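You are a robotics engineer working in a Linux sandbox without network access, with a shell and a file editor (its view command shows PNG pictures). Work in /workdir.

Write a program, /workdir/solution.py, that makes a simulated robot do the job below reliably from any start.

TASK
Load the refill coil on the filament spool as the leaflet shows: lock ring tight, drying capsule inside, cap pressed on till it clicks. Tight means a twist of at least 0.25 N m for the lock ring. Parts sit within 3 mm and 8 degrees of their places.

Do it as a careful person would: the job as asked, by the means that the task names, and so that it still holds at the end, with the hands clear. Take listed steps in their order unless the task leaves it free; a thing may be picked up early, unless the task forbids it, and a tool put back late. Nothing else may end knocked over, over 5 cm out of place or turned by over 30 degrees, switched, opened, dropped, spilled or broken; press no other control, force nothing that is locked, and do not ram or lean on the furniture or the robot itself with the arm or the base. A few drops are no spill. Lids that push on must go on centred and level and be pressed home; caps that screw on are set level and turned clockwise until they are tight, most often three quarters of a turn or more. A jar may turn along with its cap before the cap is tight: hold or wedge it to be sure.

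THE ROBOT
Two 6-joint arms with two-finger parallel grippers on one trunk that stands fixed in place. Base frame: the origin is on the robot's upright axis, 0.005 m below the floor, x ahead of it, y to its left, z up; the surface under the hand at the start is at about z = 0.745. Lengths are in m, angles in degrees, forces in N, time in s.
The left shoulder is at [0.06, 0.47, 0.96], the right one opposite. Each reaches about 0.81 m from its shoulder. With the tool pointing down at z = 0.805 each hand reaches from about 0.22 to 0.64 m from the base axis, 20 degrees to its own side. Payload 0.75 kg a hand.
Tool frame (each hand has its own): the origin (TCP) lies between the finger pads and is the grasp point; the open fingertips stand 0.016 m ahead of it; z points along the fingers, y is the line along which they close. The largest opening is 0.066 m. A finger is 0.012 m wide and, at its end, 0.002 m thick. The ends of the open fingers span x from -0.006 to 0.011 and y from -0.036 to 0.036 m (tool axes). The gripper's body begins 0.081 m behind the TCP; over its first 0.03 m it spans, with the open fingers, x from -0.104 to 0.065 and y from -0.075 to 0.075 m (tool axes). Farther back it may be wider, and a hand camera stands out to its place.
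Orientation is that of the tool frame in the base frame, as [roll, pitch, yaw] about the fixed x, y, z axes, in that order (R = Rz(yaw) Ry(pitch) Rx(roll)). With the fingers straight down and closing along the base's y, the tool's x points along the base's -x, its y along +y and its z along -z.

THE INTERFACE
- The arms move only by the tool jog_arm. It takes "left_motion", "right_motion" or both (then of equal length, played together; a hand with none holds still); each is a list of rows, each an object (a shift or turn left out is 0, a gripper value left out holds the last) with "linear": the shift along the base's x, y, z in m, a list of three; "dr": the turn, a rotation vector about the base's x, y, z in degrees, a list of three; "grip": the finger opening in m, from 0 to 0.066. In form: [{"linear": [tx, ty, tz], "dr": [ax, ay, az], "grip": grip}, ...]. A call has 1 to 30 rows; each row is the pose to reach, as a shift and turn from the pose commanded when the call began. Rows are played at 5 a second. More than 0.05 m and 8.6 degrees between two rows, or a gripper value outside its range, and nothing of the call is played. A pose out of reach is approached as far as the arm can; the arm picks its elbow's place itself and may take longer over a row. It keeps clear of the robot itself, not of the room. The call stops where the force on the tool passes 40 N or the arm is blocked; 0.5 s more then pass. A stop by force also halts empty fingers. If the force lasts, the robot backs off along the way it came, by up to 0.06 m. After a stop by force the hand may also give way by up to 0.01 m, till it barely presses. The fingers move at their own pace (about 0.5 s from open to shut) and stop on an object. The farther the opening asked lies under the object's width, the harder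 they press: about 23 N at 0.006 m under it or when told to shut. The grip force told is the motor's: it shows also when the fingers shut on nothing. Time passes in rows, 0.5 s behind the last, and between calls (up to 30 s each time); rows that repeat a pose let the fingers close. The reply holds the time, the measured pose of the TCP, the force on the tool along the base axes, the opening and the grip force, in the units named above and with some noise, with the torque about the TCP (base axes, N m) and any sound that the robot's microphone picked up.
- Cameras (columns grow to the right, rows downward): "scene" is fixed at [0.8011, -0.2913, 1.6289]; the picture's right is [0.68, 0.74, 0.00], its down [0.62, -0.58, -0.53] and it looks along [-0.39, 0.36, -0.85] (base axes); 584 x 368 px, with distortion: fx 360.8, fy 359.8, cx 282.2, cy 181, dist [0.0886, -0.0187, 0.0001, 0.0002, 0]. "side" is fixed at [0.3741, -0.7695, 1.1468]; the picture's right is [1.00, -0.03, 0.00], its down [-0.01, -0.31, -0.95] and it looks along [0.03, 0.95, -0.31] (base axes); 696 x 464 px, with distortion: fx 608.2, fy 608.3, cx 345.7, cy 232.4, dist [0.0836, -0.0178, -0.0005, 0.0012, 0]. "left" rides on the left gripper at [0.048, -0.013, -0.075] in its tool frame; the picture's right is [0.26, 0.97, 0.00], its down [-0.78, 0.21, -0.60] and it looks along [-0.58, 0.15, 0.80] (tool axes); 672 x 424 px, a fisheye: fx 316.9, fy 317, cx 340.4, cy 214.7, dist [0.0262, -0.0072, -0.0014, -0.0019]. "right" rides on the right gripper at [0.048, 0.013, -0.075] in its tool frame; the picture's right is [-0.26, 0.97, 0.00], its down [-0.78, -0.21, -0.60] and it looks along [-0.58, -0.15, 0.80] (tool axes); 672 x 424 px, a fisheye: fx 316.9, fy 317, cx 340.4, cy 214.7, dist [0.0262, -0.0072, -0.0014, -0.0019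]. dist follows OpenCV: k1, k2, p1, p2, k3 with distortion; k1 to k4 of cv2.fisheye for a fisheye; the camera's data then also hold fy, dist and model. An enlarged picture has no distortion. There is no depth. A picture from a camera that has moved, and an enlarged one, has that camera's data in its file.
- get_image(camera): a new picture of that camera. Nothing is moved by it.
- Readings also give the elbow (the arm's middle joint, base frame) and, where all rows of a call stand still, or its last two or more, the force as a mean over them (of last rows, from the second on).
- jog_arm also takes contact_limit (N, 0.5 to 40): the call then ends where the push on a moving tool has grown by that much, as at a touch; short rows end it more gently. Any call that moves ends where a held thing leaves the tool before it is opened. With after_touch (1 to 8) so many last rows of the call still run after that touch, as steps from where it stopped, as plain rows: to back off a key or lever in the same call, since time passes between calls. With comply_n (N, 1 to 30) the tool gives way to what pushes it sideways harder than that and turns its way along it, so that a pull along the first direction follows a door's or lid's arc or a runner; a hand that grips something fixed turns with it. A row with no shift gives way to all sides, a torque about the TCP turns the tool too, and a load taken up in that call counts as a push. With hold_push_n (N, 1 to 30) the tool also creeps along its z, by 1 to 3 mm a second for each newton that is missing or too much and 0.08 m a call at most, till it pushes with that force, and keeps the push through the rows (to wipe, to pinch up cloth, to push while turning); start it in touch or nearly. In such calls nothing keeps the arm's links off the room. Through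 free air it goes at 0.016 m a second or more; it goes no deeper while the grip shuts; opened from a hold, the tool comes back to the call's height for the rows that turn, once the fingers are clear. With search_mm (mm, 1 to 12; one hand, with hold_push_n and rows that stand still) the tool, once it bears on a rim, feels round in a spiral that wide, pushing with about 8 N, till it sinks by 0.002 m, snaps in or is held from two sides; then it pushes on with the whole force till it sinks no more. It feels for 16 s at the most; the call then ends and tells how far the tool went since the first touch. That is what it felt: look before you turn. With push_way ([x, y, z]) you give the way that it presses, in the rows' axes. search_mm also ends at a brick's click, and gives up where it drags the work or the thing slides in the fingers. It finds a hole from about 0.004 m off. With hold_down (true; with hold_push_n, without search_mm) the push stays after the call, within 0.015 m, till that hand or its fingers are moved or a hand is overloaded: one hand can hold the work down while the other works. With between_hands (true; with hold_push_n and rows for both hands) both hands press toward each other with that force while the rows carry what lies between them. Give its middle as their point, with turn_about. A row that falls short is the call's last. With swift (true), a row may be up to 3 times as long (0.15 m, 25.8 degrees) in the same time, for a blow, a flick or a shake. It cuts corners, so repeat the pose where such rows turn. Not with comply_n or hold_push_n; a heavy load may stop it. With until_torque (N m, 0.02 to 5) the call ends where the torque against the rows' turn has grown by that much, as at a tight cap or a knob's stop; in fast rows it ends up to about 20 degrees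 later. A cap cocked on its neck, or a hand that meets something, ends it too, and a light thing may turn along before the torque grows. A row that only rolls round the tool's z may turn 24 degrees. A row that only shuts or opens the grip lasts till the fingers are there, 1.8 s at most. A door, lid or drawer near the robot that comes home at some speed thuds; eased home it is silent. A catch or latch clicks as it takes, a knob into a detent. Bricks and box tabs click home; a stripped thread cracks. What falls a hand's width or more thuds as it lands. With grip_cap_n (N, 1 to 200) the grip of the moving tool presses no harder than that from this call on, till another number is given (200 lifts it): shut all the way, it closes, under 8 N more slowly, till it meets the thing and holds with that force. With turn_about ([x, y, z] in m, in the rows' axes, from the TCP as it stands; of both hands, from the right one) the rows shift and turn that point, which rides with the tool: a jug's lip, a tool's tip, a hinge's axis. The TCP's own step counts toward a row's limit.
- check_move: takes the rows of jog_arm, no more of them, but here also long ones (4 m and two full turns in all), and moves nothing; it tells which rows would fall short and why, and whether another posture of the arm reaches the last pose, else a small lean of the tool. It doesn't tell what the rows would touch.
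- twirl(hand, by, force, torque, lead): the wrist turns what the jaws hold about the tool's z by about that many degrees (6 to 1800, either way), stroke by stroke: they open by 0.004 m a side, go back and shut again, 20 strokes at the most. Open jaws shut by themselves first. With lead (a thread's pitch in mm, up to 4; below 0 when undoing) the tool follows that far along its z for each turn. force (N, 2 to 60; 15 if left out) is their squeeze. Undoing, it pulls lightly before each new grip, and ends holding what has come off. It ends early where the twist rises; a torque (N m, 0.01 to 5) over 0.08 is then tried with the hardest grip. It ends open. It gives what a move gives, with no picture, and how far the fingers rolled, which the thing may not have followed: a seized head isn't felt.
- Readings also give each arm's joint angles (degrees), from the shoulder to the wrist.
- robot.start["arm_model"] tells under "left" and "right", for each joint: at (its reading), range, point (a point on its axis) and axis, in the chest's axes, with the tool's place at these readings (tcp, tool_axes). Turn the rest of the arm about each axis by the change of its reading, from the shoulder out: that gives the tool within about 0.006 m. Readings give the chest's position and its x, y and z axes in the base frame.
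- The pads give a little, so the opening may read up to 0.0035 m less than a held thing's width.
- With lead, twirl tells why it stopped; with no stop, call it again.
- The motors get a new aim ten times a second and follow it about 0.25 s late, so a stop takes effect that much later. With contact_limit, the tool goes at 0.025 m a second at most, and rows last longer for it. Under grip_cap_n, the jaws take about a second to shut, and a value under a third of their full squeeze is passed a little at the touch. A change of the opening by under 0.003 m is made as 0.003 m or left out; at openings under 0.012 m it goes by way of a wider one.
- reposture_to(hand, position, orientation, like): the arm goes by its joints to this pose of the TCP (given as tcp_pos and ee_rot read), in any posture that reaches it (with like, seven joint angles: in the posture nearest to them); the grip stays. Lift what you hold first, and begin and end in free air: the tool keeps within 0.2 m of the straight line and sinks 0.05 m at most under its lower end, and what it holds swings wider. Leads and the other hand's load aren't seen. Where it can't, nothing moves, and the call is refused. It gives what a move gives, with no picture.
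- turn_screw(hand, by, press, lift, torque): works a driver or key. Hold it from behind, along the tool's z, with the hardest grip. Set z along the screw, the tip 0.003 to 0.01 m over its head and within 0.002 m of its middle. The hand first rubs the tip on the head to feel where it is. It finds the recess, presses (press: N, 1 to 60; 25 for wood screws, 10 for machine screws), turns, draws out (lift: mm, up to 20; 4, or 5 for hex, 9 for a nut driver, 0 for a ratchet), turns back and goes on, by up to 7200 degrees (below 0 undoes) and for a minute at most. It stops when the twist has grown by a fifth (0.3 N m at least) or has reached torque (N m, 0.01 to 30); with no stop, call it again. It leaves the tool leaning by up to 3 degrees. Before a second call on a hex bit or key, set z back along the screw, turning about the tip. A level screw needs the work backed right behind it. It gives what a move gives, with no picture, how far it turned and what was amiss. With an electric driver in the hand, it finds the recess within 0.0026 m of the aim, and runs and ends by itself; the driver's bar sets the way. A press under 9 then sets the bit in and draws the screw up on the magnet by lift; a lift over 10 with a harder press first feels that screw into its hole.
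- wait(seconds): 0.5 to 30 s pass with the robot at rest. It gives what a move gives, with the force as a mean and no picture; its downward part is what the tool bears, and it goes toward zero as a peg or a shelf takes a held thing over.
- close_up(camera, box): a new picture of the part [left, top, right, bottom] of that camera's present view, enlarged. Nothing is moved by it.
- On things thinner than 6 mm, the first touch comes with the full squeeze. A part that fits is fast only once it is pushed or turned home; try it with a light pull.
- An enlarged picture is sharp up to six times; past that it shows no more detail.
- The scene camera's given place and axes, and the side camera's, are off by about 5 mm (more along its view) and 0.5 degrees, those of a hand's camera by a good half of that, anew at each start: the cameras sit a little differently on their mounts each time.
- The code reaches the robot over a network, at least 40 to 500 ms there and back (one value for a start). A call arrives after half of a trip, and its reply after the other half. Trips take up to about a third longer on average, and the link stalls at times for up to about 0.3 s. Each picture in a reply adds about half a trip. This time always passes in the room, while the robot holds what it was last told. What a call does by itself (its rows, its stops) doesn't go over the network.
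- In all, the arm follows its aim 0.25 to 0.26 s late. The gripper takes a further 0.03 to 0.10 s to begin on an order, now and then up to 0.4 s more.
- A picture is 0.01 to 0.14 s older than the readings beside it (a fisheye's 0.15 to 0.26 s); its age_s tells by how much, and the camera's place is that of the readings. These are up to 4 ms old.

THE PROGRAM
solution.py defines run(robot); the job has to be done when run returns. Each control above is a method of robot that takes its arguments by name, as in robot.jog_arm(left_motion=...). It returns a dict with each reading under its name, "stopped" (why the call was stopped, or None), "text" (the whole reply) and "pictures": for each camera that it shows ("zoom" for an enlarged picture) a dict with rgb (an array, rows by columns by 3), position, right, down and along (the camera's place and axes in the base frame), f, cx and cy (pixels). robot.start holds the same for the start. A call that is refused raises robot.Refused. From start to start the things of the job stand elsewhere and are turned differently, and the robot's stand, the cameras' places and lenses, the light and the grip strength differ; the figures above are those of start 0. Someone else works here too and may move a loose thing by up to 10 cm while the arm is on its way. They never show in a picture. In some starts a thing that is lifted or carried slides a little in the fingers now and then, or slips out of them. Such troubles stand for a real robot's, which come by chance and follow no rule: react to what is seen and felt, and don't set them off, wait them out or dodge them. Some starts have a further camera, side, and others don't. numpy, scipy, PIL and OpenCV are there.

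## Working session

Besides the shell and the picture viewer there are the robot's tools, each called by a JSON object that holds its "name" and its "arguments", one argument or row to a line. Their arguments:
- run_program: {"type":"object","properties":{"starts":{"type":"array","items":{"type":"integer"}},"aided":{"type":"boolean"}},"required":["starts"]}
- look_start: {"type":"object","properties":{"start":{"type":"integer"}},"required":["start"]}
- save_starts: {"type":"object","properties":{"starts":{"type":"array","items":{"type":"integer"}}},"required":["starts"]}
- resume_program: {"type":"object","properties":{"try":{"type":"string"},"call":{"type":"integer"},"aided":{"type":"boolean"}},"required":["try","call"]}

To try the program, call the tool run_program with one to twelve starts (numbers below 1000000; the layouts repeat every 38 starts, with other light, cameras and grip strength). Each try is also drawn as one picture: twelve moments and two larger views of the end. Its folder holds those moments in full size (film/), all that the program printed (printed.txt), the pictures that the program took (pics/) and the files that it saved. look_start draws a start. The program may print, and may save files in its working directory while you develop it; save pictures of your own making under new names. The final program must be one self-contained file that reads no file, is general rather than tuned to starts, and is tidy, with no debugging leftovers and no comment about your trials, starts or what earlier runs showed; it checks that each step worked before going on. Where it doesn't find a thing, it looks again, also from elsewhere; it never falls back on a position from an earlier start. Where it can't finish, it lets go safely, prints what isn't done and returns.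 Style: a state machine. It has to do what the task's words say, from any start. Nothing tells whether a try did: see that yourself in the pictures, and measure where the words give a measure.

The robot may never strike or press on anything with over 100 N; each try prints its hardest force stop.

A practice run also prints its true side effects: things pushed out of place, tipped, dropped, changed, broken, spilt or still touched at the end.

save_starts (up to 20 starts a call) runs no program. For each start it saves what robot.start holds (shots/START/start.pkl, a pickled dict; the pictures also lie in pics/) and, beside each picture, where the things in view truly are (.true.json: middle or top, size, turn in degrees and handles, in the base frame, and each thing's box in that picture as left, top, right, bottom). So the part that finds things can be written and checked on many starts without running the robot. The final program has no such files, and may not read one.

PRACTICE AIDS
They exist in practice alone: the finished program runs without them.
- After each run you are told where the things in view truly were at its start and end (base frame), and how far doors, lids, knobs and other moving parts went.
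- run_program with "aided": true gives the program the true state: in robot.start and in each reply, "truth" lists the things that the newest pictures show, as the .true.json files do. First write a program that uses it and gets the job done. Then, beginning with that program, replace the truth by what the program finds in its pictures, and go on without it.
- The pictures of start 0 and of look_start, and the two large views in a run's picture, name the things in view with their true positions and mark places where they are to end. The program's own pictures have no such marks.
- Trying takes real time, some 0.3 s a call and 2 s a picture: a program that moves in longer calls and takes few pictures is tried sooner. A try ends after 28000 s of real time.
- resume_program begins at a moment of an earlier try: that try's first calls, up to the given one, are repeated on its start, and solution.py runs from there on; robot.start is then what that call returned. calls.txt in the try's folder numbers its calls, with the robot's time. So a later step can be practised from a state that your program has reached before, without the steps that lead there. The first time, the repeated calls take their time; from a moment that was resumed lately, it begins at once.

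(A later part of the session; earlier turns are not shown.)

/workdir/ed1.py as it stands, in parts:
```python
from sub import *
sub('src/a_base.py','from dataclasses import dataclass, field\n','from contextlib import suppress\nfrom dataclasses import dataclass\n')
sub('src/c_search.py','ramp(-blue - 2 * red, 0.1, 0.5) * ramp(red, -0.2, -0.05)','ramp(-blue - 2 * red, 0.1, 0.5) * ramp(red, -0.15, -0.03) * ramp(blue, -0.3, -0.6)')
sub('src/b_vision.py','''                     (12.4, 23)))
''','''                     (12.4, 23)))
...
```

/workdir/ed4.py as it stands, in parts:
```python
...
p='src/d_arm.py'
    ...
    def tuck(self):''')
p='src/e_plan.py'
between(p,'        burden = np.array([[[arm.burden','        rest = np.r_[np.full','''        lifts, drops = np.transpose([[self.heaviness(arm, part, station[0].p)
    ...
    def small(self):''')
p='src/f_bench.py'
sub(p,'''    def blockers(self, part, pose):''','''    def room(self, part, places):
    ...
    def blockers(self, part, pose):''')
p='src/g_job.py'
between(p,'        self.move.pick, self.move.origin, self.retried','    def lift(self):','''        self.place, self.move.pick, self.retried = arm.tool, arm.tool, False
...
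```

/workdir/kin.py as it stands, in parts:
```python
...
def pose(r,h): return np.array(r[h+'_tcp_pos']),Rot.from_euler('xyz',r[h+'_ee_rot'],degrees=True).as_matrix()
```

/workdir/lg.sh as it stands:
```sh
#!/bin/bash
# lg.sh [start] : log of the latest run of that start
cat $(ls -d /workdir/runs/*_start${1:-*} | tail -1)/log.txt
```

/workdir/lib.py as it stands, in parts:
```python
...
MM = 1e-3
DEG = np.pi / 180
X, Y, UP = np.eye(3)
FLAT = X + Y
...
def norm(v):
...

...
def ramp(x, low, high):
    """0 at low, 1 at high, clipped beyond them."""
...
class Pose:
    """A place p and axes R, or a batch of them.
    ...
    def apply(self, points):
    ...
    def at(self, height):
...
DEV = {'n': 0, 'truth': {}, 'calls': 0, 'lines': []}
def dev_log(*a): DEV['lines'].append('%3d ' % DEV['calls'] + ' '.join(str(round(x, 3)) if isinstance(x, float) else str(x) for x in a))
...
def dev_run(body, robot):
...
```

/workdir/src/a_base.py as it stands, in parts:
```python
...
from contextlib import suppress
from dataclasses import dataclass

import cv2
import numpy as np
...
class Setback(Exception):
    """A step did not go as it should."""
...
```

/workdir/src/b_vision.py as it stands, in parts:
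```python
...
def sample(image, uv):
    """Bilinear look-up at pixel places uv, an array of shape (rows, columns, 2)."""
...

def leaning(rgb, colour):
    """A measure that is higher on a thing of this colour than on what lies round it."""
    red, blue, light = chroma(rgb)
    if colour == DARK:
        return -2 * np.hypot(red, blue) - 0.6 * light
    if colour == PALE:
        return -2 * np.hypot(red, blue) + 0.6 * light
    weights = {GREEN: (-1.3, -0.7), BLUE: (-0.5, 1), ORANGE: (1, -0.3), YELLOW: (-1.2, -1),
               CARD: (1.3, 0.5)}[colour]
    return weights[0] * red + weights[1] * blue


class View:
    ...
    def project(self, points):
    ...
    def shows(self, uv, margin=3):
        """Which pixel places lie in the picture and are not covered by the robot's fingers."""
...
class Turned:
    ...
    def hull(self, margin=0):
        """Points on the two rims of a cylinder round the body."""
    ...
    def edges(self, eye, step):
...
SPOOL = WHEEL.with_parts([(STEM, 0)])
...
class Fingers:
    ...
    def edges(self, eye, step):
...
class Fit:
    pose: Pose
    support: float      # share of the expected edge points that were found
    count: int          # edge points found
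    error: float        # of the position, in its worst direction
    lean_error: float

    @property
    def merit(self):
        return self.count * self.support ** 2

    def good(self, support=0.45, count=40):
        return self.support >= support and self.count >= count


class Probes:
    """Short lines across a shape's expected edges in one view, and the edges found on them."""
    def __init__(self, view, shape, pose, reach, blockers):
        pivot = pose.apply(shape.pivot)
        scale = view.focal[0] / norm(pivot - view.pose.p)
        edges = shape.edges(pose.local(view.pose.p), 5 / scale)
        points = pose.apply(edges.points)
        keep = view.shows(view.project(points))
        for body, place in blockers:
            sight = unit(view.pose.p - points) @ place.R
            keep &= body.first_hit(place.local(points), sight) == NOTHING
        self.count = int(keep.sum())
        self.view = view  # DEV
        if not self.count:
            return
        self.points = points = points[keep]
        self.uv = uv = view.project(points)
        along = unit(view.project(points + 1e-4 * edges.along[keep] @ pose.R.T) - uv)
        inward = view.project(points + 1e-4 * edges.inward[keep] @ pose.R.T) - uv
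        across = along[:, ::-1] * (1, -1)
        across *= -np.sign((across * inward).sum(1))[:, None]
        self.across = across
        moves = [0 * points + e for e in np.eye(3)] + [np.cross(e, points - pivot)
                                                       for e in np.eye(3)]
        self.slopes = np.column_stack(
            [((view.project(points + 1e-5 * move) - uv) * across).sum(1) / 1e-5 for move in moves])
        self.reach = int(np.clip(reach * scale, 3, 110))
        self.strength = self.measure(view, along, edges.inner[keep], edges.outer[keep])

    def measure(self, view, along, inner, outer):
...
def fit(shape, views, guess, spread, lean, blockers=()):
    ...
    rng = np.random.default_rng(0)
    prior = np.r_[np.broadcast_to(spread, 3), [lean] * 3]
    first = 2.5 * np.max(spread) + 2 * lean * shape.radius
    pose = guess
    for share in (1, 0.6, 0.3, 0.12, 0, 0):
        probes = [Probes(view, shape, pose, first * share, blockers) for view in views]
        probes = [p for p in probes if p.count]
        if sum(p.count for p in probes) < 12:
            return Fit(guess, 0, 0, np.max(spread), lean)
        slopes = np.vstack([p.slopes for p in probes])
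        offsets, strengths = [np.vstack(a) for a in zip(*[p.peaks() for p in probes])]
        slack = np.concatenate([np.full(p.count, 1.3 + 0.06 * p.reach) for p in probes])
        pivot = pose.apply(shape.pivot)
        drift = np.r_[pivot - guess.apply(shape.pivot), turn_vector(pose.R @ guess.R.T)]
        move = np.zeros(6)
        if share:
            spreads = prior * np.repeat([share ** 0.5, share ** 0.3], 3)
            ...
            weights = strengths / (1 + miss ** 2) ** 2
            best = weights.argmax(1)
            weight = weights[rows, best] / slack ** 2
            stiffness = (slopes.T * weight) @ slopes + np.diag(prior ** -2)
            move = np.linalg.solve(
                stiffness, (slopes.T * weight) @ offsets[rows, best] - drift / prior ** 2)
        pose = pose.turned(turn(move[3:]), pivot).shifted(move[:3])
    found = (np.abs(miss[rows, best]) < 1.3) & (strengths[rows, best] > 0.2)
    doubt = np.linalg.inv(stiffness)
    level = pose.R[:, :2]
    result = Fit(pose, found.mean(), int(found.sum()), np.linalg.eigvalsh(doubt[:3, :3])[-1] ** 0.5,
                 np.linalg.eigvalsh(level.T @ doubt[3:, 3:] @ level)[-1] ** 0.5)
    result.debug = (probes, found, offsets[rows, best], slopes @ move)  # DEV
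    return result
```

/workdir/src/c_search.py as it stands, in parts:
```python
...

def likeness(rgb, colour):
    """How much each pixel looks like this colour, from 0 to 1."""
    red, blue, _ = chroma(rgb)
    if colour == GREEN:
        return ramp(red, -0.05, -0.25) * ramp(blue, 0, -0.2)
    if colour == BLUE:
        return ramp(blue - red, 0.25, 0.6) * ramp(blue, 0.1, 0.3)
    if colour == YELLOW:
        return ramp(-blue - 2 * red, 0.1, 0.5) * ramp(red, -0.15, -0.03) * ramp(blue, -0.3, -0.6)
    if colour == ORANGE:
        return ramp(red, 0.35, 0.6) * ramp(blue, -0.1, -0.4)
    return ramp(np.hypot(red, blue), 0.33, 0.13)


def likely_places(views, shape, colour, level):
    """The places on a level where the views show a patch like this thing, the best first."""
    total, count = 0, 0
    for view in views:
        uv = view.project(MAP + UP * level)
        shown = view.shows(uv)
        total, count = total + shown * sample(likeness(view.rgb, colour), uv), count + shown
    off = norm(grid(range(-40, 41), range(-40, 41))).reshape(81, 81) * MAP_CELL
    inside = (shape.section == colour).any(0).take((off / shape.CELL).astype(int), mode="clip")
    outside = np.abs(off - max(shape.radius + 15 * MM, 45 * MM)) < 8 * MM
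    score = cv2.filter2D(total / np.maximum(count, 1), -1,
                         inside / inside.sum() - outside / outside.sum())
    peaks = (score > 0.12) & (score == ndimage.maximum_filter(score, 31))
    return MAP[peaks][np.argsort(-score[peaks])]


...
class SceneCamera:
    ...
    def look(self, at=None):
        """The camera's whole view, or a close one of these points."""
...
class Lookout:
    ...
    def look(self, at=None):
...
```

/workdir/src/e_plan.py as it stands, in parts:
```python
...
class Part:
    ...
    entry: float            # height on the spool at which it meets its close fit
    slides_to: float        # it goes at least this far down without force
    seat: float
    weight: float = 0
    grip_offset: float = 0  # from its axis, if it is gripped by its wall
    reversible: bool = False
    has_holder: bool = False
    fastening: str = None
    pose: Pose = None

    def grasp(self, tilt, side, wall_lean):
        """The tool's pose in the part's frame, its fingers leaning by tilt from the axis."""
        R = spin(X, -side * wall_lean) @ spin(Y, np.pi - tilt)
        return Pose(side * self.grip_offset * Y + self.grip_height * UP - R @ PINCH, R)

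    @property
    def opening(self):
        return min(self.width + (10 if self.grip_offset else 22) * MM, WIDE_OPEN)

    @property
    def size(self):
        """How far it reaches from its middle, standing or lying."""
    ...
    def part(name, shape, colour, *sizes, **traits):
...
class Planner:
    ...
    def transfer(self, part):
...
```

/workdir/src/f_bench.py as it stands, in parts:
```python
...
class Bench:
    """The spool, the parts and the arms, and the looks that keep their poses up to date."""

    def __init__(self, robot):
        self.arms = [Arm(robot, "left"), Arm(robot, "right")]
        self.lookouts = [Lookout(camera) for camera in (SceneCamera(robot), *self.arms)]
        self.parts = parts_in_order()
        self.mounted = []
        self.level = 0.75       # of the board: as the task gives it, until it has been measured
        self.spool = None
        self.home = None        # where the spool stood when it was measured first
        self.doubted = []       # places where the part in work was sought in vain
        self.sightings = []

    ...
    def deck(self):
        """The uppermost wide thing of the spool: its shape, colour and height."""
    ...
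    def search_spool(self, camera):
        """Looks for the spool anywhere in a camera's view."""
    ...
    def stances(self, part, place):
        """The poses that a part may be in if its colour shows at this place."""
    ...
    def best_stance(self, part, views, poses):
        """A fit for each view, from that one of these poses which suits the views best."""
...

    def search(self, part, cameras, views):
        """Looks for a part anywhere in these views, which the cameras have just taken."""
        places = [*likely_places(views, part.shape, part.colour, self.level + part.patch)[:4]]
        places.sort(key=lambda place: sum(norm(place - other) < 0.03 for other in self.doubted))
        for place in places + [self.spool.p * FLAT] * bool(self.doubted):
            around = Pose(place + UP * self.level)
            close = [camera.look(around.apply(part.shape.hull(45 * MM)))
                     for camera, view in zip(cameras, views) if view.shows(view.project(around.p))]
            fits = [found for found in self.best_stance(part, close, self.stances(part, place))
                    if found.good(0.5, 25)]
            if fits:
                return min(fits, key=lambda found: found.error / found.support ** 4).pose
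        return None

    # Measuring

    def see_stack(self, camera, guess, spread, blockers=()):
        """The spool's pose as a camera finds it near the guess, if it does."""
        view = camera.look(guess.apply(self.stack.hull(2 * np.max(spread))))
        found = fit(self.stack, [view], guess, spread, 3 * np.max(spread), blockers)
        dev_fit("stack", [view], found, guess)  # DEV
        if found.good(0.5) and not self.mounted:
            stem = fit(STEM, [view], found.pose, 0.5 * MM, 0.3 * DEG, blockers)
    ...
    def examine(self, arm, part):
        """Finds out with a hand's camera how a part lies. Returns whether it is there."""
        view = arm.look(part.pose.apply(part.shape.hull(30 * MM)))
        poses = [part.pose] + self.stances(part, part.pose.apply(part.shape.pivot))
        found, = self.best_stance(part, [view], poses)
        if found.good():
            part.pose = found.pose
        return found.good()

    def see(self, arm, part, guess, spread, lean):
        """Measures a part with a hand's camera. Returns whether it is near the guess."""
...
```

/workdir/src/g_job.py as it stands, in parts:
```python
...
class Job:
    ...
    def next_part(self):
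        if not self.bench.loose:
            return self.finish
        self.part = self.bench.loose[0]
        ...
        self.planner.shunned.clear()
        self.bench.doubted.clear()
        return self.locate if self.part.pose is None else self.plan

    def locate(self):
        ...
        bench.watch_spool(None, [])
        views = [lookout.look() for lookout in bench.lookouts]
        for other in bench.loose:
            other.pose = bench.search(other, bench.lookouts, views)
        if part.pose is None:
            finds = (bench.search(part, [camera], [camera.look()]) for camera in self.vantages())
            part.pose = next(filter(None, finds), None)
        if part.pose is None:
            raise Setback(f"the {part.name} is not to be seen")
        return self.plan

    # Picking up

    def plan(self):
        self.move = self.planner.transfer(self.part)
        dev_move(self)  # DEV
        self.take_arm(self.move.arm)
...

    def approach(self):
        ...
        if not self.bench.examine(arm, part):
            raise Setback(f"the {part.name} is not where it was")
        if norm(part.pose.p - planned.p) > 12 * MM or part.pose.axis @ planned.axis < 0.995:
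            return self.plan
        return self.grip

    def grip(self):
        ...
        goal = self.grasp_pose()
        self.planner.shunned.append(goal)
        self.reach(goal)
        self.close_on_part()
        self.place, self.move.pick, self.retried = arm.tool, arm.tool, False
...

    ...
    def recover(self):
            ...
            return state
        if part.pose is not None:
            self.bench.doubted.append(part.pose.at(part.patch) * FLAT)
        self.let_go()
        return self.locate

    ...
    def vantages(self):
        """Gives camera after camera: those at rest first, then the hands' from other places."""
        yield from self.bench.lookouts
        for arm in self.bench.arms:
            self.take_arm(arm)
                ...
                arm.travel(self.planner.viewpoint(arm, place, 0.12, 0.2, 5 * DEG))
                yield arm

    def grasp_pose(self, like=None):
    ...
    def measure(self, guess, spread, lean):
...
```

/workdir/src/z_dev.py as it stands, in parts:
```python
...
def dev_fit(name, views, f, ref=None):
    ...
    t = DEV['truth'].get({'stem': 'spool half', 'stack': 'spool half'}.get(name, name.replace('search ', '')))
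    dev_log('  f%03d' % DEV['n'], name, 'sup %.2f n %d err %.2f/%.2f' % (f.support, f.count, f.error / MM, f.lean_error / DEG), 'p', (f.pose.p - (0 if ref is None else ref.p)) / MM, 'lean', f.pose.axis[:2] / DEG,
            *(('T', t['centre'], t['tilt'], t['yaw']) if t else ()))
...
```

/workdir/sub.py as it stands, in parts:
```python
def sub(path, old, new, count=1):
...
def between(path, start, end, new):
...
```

View /workdir/tmp/m1.png

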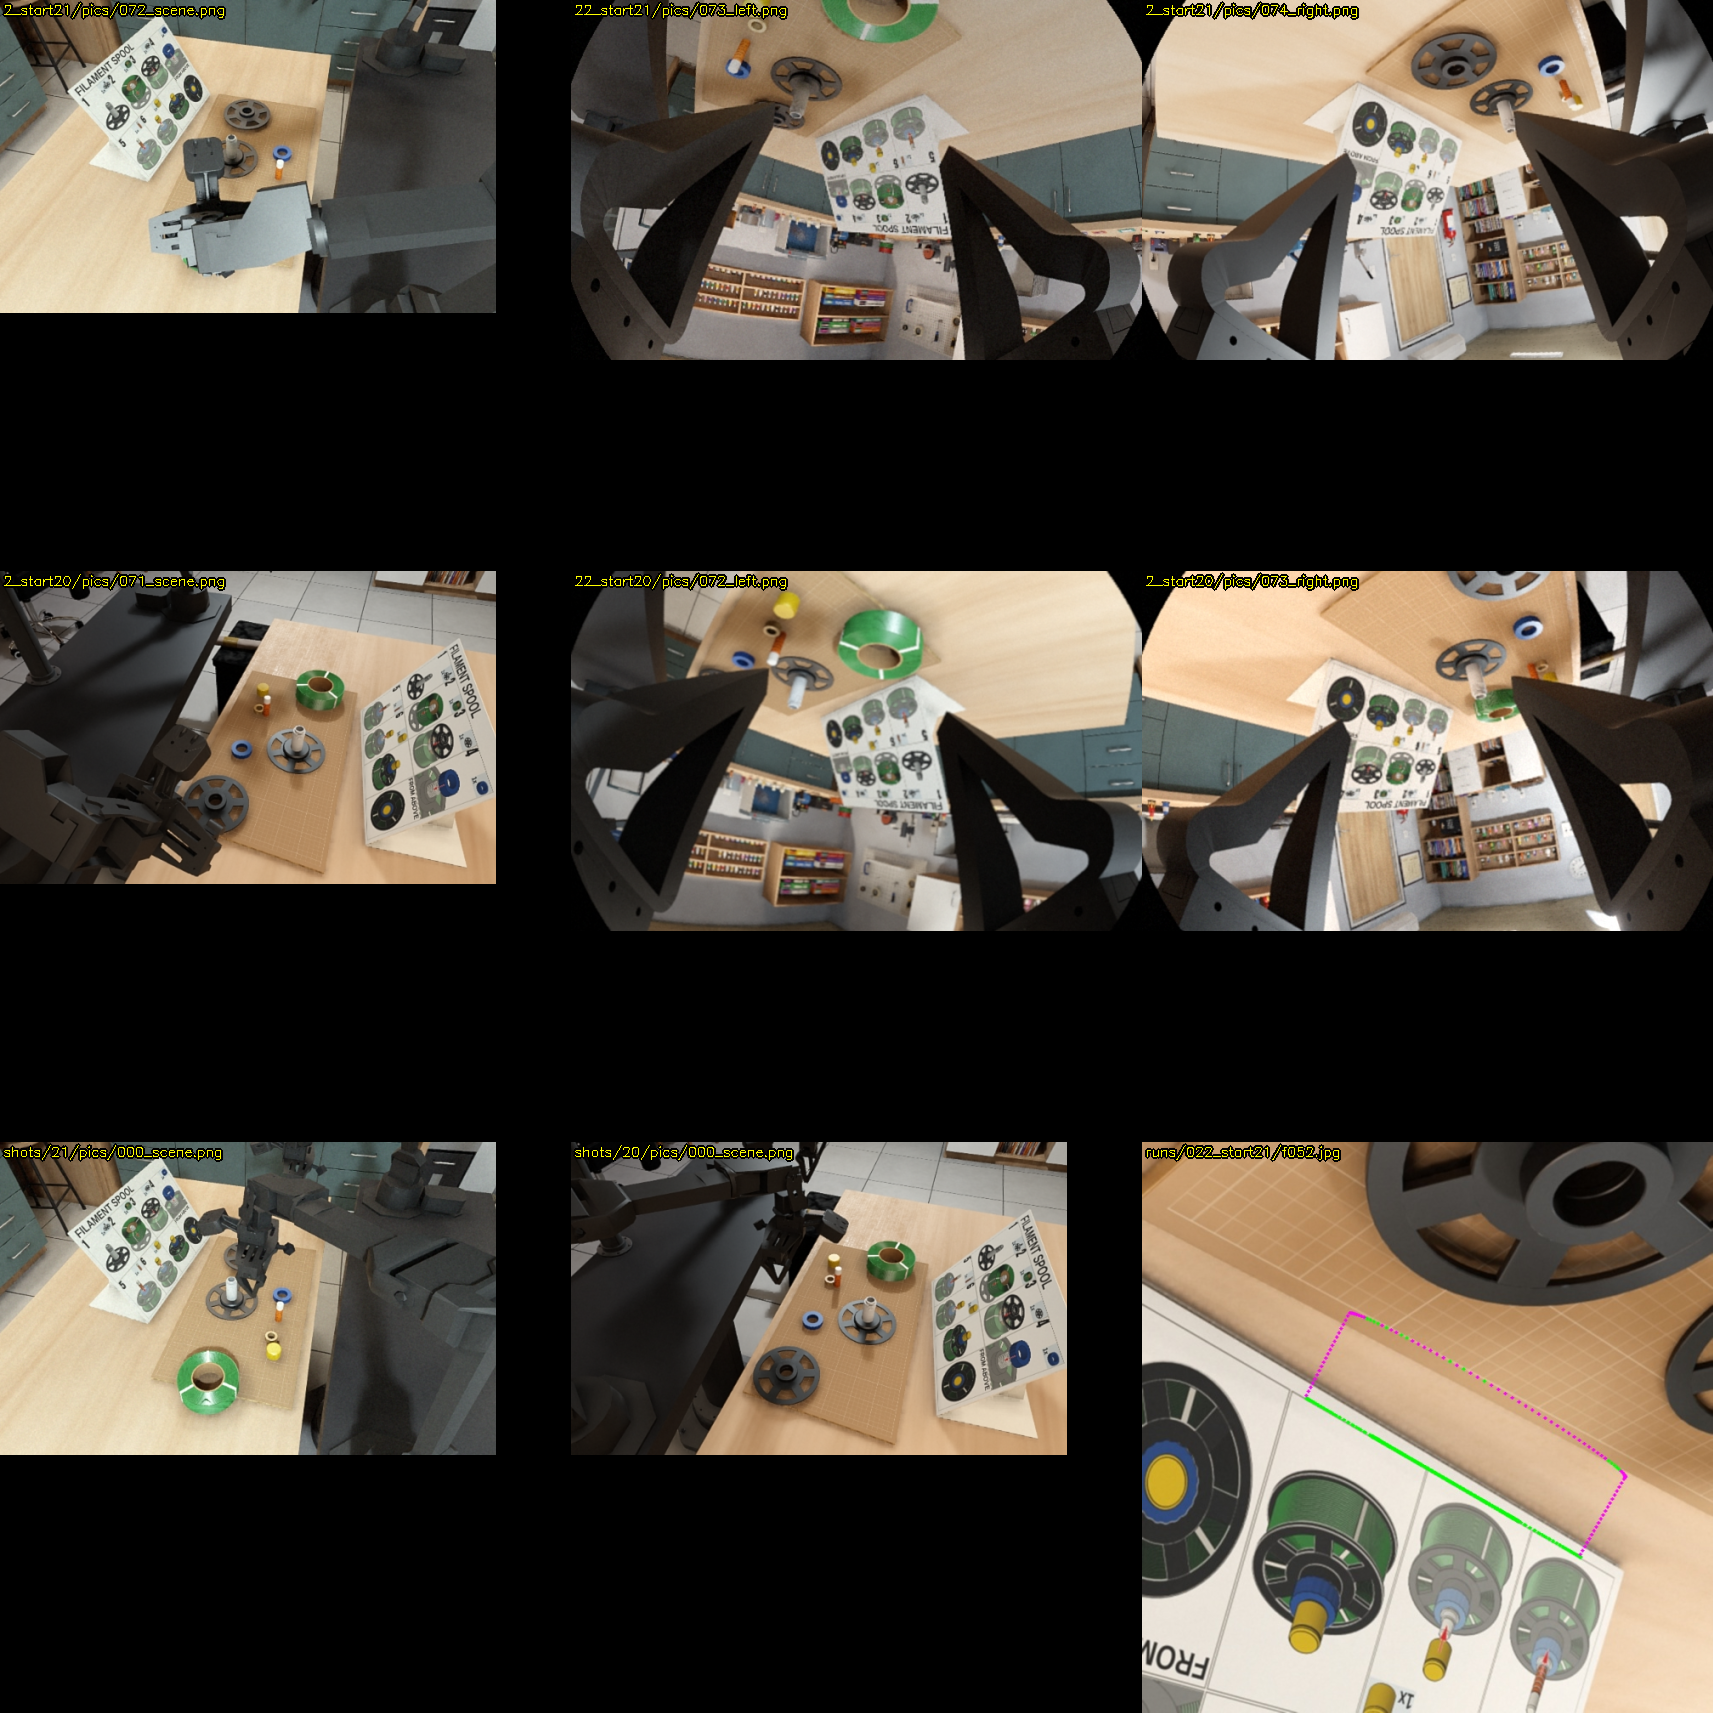

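```bash
cd /workdir && rm -rf src_ctx4 && cp -r src src_ctx4 && cat sub.py && cat > ed5.py <<'E'
from sub import *
# move likeness to the picture section
s=open('src/c_search.py').read()
a=s.index('def likeness');b=s.index('def likely_places')
like=s[a:b]
open('src/c_search.py','w').write(s[:a]+s[b:])
sub('src/b_vision.py','def leaning(rgb, colour):',like+'def leaning(rgb, colour):')
sub('src/b_vision.py','''    count: int          # edge points found
    error: float        # of the position, in its worst direction
    lean_error: float

    @property
    def merit(self):
        return self.count * self.support ** 2
''','''    count: int          # edge points found
    colouring: float    # share of the edge points that have the shape's colour beside them
    error: float        # of the position, in its worst direction

    @property
    def certainty(self):
        """From 0 to 1: how sure it is that the shape is there and not something else."""
        return self.support * ramp(self.colouring, 0.05, 0.35) * ramp(self.count, 0, 30)

    @property
    def merit(self):
        return self.count * self.certainty ** 2
''')
sub('src/b_vision.py','''        self.strength = self.measure(view, along, edges.inner[keep], edges.outer[keep])
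''','''        inner = edges.inner[keep]
        self.strength = self.measure(view, along, inner, edges.outer[keep])
        beside = sample(view.rgb, (uv - 3 * across)[None])[0]
        self.colouring = sum(likeness(beside[inner == colour], colour).sum()
                             for colour in np.unique(inner))
''')
sub('src/b_vision.py','return Fit(guess, 0, 0, np.max(spread), lean)','return Fit(guess, 0, 0, 0, np.max(spread))')
between('src/b_vision.py','    doubt = np.linalg.inv(stiffness)','    result.debug','''    colouring = sum(p.colouring for p in probes) / len(found)
    error = np.linalg.eigvalsh(np.linalg.inv(stiffness)[:3, :3])[-1] ** 0.5
    result = Fit(pose, found.mean(), int(found.sum()), colouring, error)
''')
sub('src/z_dev.py',"'sup %.2f n %d err %.2f/%.2f' % (f.support, f.count, f.error / MM, f.lean_error / DEG)","'sup %.2f n %d col %.2f err %.2f' % (f.support, f.count, f.colouring, f.error / MM)")
between('src/f_bench.py','    def search(self, part, cameras, views):','    # Measuring','''    def search(self, part, cameras, views):
        """Looks for a part anywhere in these views, and keeps the surest find so far."""
        places = [*likely_places(views, part.shape, part.colour, self.level + part.patch)]
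        if part.colour == self.deck[1]:
            places = [p for p in places if norm(p - self.spool.p * FLAT) > 1.3 * SPOOL.radius]
        for place in places[:3] + [self.spool.p * FLAT] * part.handled:
            around = Pose(place + UP * self.level)
            close = [camera.look(around.apply(part.shape.hull(45 * MM)))
                     for camera, view in zip(cameras, views) if view.shows(view.project(around.p))]
            trust = 0.85 ** sum(norm(place - other) < 0.03 for other in part.doubted)
            fits = self.best_stance(part, close, self.stances(part, place))
            for found in sorted(fits, key=lambda found: -found.certainty ** 4 / found.error):
                if trust * found.certainty > max(part.certainty, self.LIKELY):
                    part.pose, part.certainty = found.pose, trust * found.certainty
                if part.certainty > self.SURE:
                    return

''')
sub('src/f_bench.py','''keep their poses up to date."""
''','''keep their poses up to date."""
    LIKELY, SURE = 0.42, 0.62   # certainties of a find
''')
sub('src/f_bench.py','''        self.doubted = []       # places where the part in work was sought in vain
''','')
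sub('src/f_bench.py','''        if found.good():
            part.pose = found.pose
        return found.good()

    def see(self''','''        if found.certainty > self.LIKELY:
            part.pose = found.pose
        return found.certainty > self.LIKELY

    def see(self''')
sub('src/e_plan.py','''    pose: Pose = None

''','''    pose: Pose = None
    certainty: float = 0    # of the last search for it
    handled: bool = False
    doubted: tuple = ()     # places at which it was sought in vain

''')
between('src/g_job.py','        views = [lookout.look() for lookout in bench.lookouts]','        if part.pose is None:\n            raise','''        for other in bench.loose:
            other.pose, other.certainty = None, 0
        for cameras in self.vantages():
            views = [camera.look() for camera in cameras]
            for other in bench.loose:
                if other.certainty <= bench.SURE:
                    bench.search(other, cameras, views)
            if all(other.certainty > bench.SURE for other in bench.loose):
                break
''')
sub('src/g_job.py','''        self.bench.doubted.clear()
''','')
sub('src/g_job.py','''            self.bench.doubted.append(part.pose.at(part.patch) * FLAT)
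''','''            part.doubted += (part.pose.at(part.patch) * FLAT,)
''')
E
python3 ed5.py; grep -n "doubted\|vantages" src/*.py
```

```text
def sub(path, old, new, count=1):
    s=open(path).read(); assert s.count(old)>=1, (path, old); open(path,'w').write(s.replace(old,new,count))
def between(path, start, end, new):
    s=open(path).read(); i=s.index(start); j=s.index(end,i) if end else len(s); open(path,'w').write(s[:i]+new+s[j:])
src/e_plan.py:34:    doubted: tuple = ()     # places at which it was sought in vain
src/f_bench.py:121:            trust = 0.85 ** sum(norm(place - other) < 0.03 for other in part.doubted)
src/g_job.py:85:        for camera in self.vantages():
src/g_job.py:131:        for cameras in self.vantages():
src/g_job.py:334:            part.doubted += (part.pose.at(part.patch) * FLAT,)
src/g_job.py:389:    def vantages(self):
```

```bash
cd /workdir && cat > ed6.py <<'E'
from sub import *
sub('src/f_bench.py','trust = 0.85 ** sum(norm(place - other) < 0.03 for other in part.doubted)','trust = 0.8 if any(norm(place - other) < 0.04 for other in part.doubted) else 1')
sub('src/e_plan.py','# places at which it was sought in vain','# places of finds that no close look has borne out')
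sub('src/g_job.py','''        if part.pose is not None:
            part.doubted += (part.pose.at(part.patch) * FLAT,)
''','')
sub('src/g_job.py','''        self.move = self.planner.transfer(self.part)
''','''        self.part.doubted += (self.part.pose.at(self.part.patch) * FLAT,)
        self.move = self.planner.transfer(self.part)
''')
sub('src/g_job.py','''            raise Setback(f"the {part.name} is not where it was")
        if norm(part.pose.p - planned.p)''','''            raise Setback(f"the {part.name} is not where it was")
        part.doubted = ()
        if norm(part.pose.p - planned.p)''')
sub('src/g_job.py','''        for camera in self.vantages():
            found = bench.search_spool(camera)
''','''        for camera in chain.from_iterable(self.vantages()):
            found = bench.search_spool(camera)
''')
sub('src/a_base.py','from dataclasses import dataclass\n','from dataclasses import dataclass\nfrom itertools import chain\n')
sub('src/g_job.py','''        """Gives camera after camera: those at rest first, then the hands' from other places."""
        yield from self.bench.lookouts
''','''        """Gives lists of cameras: those at rest first, then a hand's from place after place."""
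        yield self.bench.lookouts
''')
sub('src/g_job.py','                yield arm\n','                yield [arm]\n')
sub('src/g_job.py','''        self.planner.shunned.append(goal)
''','''        self.planner.shunned.append(goal)
        part.handled = True
''')
E
python3 ed6.py
cat > zz_loc.py <<'E'

class LocJob(Job):
    def plan(s):
        b = s.bench
        print(' '.join('%s %.2f d%.0f' % (p.name.split()[-1], p.certainty, norm((p.pose.p - DEV['truth'][p.name]['centre'] - b.spool.p + DEV['truth']['spool half']['centre']) * FLAT) / MM if p.pose else -1) for p in b.parts))
        dev_log('## TOUR')
        b.SURE = 2
        for p in b.parts: p.handled = True
        for i, cameras in enumerate(s.vantages()):
            if i in (0, 1, 3, 6, 7):
                views = [c.look() for c in cameras]
                for p in b.parts: b.search(p, cameras, views)
def run(robot): dev_run(lambda r: LocJob(r).run(), robot)
E
cp zz_loc.py src/zz_exp.py && ./build.sh dev && python3 -c "import lib"
```

```text
(no output)
```

{"name": "run_program", "arguments": {
  "starts": [20,21,18,4],
  "aided": true
}}

```text
start 20: the program ran to its end; ended at 273 s after 179 calls; force stops 0; side effects: none; picture: runs/023_start20/film.png
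truly, at the start (base frame, m): refill coil middle [0.549, 0.203, 0.771], turned 45.0 degrees; spool flange middle [0.35, -0.241, 0.762], turned -105.0 degrees; drying capsule middle [0.409, 0.08, 0.784], turned -55.0 degrees; lock ring middle [0.372, -0.07, 0.757], turned -124.0 degrees; stem cap middle [0.382, 0.171, 0.764], turned 65.0 degrees; work board middle [0.465, -0.03, 0.753], turned -96.0 degrees; spool half middle [0.509, -0.035, 0.793], turned -96.0 degrees
truly, at the end (base frame, m): refill coil middle [0.549, 0.203, 0.771], turned 45.0 degrees; spool flange middle [0.35, -0.241, 0.762], turned -105.0 degrees; drying capsule middle [0.409, 0.08, 0.784], turned -55.0 degrees; lock ring middle [0.372, -0.07, 0.757], turned -124.0 degrees; stem cap middle [0.382, 0.171, 0.764], turned 65.0 degrees; spool half middle [0.509, -0.035, 0.793], turned -96.0 degrees; work board middle [0.465, -0.03, 0.753], turned -96.0 degrees; spool leaflet middle [0.774, -0.044, 0.875], turned -89.0 degrees
coil 0.89 d4 flange 0.65 d2 ring 0.97 d2 capsule 0.86 d6 cap 0.96 d4

start 21: the program ran to its end; ended at 281 s after 188 calls; force stops 0; side effects: none; picture: runs/023_start21/film.png
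truly, at the start (base frame, m): refill coil middle [0.436, 0.321, 0.762], turned -99.0 degrees; spool flange middle [0.482, -0.151, 0.753], turned -87.0 degrees; drying capsule middle [0.325, 0.077, 0.775], turned 96.0 degrees; lock ring middle [0.334, -0.012, 0.748], turned -23.0 degrees; stem cap middle [0.312, 0.19, 0.755], turned 68.0 degrees; spool half middle [0.47, 0.043, 0.784], turned -87.0 degrees; work board middle [0.425, 0.041, 0.744], turned -87.0 degrees
truly, at the end (base frame, m): refill coil middle [0.436, 0.321, 0.762], turned -99.0 degrees; spool flange middle [0.482, -0.151, 0.753], turned -87.0 degrees; drying capsule middle [0.325, 0.077, 0.775], turned 96.0 degrees; lock ring middle [0.334, -0.012, 0.748], turned -23.0 degrees; stem cap middle [0.312, 0.19, 0.755], turned 68.0 degrees; spool leaflet middle [0.747, -0.027, 0.866], turned -93.0 degrees; spool half middle [0.47, 0.043, 0.784], turned -87.0 degrees
coil 0.93 d4 flange 0.72 d2 ring 0.97 d2 capsule 0.86 d2 cap 0.93 d4

start 18: the program ran to its end; ended at 229 s after 190 calls; force stops 0; side effects: none; picture: runs/023_start18/film.png
truly, at the start (base frame, m): refill coil middle [0.548, 0.069, 0.766], turned -22.0 degrees; spool flange middle [0.525, -0.351, 0.757], turned -121.0 degrees; drying capsule middle [0.401, -0.058, 0.779], turned -7.0 degrees; lock ring middle [0.369, -0.128, 0.752], turned -94.0 degrees; stem cap middle [0.322, -0.211, 0.759], turned -22.0 degrees; work board middle [0.464, -0.125, 0.748], turned -94.0 degrees; spool half middle [0.509, -0.128, 0.787], turned -94.0 degrees
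truly, at the end (base frame, m): refill coil middle [0.548, 0.069, 0.766], turned -22.0 degrees; spool flange middle [0.525, -0.351, 0.757], turned -121.0 degrees; drying capsule middle [0.401, -0.058, 0.779], turned -7.0 degrees; lock ring middle [0.369, -0.128, 0.752], turned -94.0 degrees; stem cap middle [0.322, -0.211, 0.759], turned -22.0 degrees; spool half middle [0.509, -0.128, 0.787], turned -94.0 degrees; work board middle [0.464, -0.125, 0.748], turned -94.0 degrees; spool leaflet middle [0.788, -0.199, 0.87], turned -103.0 degrees
coil 0.96 d5 flange 0.77 d1 ring 0.94 d2 capsule 0.93 d3 cap 0.94 d6

start 4: the program ran to its end; ended at 226 s after 173 calls; force stops 0; side effects: none; picture: runs/023_start4/film.png
truly, at the start (base frame, m): refill coil middle [0.406, 0.283, 0.765], turned -49.0 degrees; spool flange middle [0.546, -0.184, 0.757], turned -32.0 degrees; drying capsule middle [0.391, 0.087, 0.779], turned -52.0 degrees; lock ring middle [0.36, 0.015, 0.752], turned -86.0 degrees; stem cap middle [0.273, 0.032, 0.755], turned 107.0 degrees; work board middle [0.454, 0.031, 0.748], turned -86.0 degrees; spool half middle [0.499, 0.034, 0.787], turned -86.0 degrees
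truly, at the end (base frame, m): refill coil middle [0.406, 0.283, 0.765], turned -49.0 degrees; spool flange middle [0.546, -0.184, 0.757], turned -32.0 degrees; drying capsule middle [0.391, 0.087, 0.779], turned -52.0 degrees; lock ring middle [0.36, 0.015, 0.752], turned -86.0 degrees; stem cap middle [0.273, 0.032, 0.755], turned 107.0 degrees; spool half middle [0.499, 0.034, 0.787], turned -86.0 degrees; work board middle [0.454, 0.031, 0.748], turned -86.0 degrees
coil 0.88 d2 flange 0.72 d2 ring 0.99 d2 capsule 0.85 d4 cap 0.98 d7
```

```bash
cd /workdir && cat > t_cert.py <<'E'
import re,glob,sys,numpy as np
rows={}
for d in sorted(glob.glob('runs/%s_start*'%sys.argv[1])):
    for l in open(d+'/log.txt'):
        m=re.search(r'(f\d+) search (.*?) sup (\S+) n (\d+) col (\S+) err (\S+) p \[(.*?)\] lean \[(.*?)\] T \[(.*?)\]',l)
        if m:
            p=np.array(m[7].split(),float);t=np.array(m[9].split(','),float)*1e3
            sup,n,col=float(m[3]),int(m[4]),float(m[5])
            cert=sup*np.clip((col-.05)/.3,0,1)*min(n/30,1)
            rows.setdefault(m[2],[]).append((np.hypot(*(p-t)[:2])<18,cert,sup,col,n,d.split('start')[1]+':'+m[1],np.hypot(*np.array(m[8].split(),float))))
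for k,v in rows.items():
    print(k)
    T=sorted([r for r in v if r[0]],key=lambda r:r[1]);F=sorted([r for r in v if not r[0]],key=lambda r:-r[1])
    f=lambda r:'%.2f(s%.2f c%.2f n%d %s l%.0f)'%r[1:]
    print('  true low',len(T),' '.join(map(f,T[:7])),'| median sup %.2f col %.2f'%tuple(np.median([r[2:4] for r in T],0)), 'min col of good %.2f'%min(r[3] for r in T if r[2]>.62))
    print('  false high',len(F),' '.join(map(f,F[:6])))
E
python3 t_cert.py 023
```

```text
refill coil
  true low 30 0.18(s0.18 c0.45 n70 21:f029 l20) 0.76(s0.76 c0.55 n321 18:f029 l0) 0.76(s0.76 c0.55 n318 18:f042 l0) 0.83(s0.83 c0.60 n329 21:f050 l0) 0.86(s0.86 c0.62 n359 18:f088 l0) 0.87(s0.87 c0.66 n488 4:f099 l0) 0.88(s0.88 c0.60 n219 20:f088 l0) | median sup 0.92 col 0.53 min col of good 0.41
  false high 68 0.79(s0.79 c0.40 n335 20:f045 l1) 0.43(s0.43 c0.35 n155 18:f116 l28) 0.41(s0.41 c0.36 n159 4:f042 l27) 0.39(s0.51 c0.28 n194 4:f045 l3) 0.37(s0.37 c0.39 n221 4:f084 l21) 0.36(s0.51 c0.26 n228 20:f051 l6)
spool flange
  true low 25 0.65(s0.65 c0.92 n369 20:f031 l0) 0.65(s0.65 c0.92 n365 20:f052 l0) 0.66(s0.66 c0.93 n402 4:f049 l0) 0.67(s0.67 c0.94 n408 4:f030 l0) 0.69(s0.69 c0.77 n515 21:f060 l1) 0.69(s0.69 c0.85 n525 4:f120 l0) 0.70(s0.70 c0.93 n263 4:f108 l0) | median sup 0.72 col 0.92 min col of good 0.73
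  false high 69 0.70(s0.70 c0.98 n386 18:f058 l0) 0.63(s0.63 c0.87 n340 4:f053 l3) 0.62(s0.62 c0.76 n201 18:f121 l4) 0.61(s0.61 c0.90 n342 21:f063 l2) 0.58(s0.58 c0.74 n272 18:f137 l1) 0.53(s0.53 c0.82 n307 20:f058 l4)
lock ring
  true low 31 0.72(s0.72 c0.67 n137 21:f036 l0) 0.93(s0.93 c0.74 n157 21:f035 l0) 0.95(s0.98 c0.34 n207 18:f036 l0) 0.95(s0.98 c0.34 n207 18:f063 l0) 0.95(s0.95 c0.95 n123 18:f035 l0) 0.95(s0.95 c0.95 n122 18:f062 l0) 0.95(s0.95 c0.43 n178 21:f067 l1) | median sup 0.97 col 0.84 min col of good 0.34
  false high 33 0.41(s0.41 c0.93 n58 4:f062 l57) 0.37(s0.37 c0.35 n99 21:f094 l13) 0.30(s0.32 c0.33 n52 21:f107 l17) 0.28(s0.61 c0.19 n170 4:f123 l57) 0.24(s0.29 c0.30 n61 21:f132 l19) 0.24(s0.30 c0.29 n75 18:f096 l56)
drying capsule
  true low 29 0.00(s0.00 c0.00 n0 20:f037 l0) 0.00(s0.00 c0.00 n0 20:f069 l0) 0.00(s0.00 c0.00 n0 4:f037 l0) 0.00(s0.00 c0.00 n0 4:f070 l0) 0.47(s1.00 c0.96 n14 18:f038 l2) 0.47(s1.00 c0.99 n14 18:f068 l1) 0.65(s0.65 c0.83 n64 18:f125 l57) | median sup 0.86 col 0.82 min col of good 0.67
  false high 52 0.61(s0.61 c0.38 n35 21:f073 l56) 0.53(s0.53 c0.50 n48 18:f098 l57) 0.51(s0.51 c0.78 n40 4:f072 l13) 0.48(s0.48 c0.80 n36 18:f074 l11) 0.47(s0.47 c0.48 n42 20:f124 l57) 0.47(s0.47 c0.79 n46 21:f108 l57)
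stem cap
  true low 23 0.81(s0.81 c0.57 n87 21:f046 l1) 0.87(s0.87 c0.97 n125 21:f078 l0) 0.91(s0.91 c0.61 n92 21:f079 l1) 0.92(s0.92 c0.92 n122 21:f077 l0) 0.93(s0.93 c0.98 n120 18:f129 l0) 0.93(s0.93 c0.89 n137 21:f045 l1) 0.94(s0.94 c0.94 n119 18:f040 l0) | median sup 0.95 col 0.92 min col of good 0.57
  false high 64 0.63(s0.63 c0.51 n51 21:f110 l22) 0.43(s0.43 c0.39 n73 18:f103 l13) 0.42(s0.42 c0.38 n81 21:f097 l11) 0.41(s0.41 c0.41 n93 20:f102 l52) 0.39(s0.39 c0.37 n71 20:f081 l57) 0.39(s0.39 c0.38 n59 21:f136 l17)
```

```bash
cd /workdir && R=runs/023_start; python3 mont.py tmp/m1.png 4 0.55 ${R}20/f045.jpg ${R}18/f058.jpg ${R}4/f053.jpg ${R}18/f121.jpg ${R}21/f073.jpg ${R}18/f098.jpg ${R}21/f110.jpg ${R}4/f072.jpg; for a in "20 f045" "18 f058" "4 f053" "18 f121" "21 f073" "21 f110"; do set -- $a; ./lg.sh $1 | grep $2 | cut -c1-170; done
```

```text
 80   f045 search refill coil sup 0.79 n 335 col 0.40 err 1.90 p [543.05 174.73 758.5 ] lean [0.97 0.93] T [0.549, 0.203, 0.771] 0 45.0
 95   f058 search spool flange sup 0.70 n 386 col 0.98 err 2.64 p [ 508.7  -111.66  749.67] lean [ 0.17 -0.43] T [0.525, -0.351, 0.757] 0 -121.0
 90   f053 search spool flange sup 0.63 n 340 col 0.87 err 2.24 p [508.38  21.63 764.35] lean [-2.47  1.79] T [0.546, -0.184, 0.757] 0 -32.0
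166   f121 search spool flange sup 0.62 n 201 col 0.76 err 2.17 p [ 480.39 -119.44  766.86] lean [ 3.94 -1.56] T [0.525, -0.351, 0.757] 0 -121.0
113   f073 search drying capsule sup 0.61 n 35 col 0.38 err 5.35 p [433.89 322.26 745.58] lean [55.98  1.8 ] T [0.325, 0.077, 0.775] 0 96.0
154   f110 search stem cap sup 0.63 n 51 col 0.51 err 7.58 p [ 851.   -245.06  753.44] lean [ 1.94 21.63] T [0.312, 0.19, 0.755] 0 68.0
```

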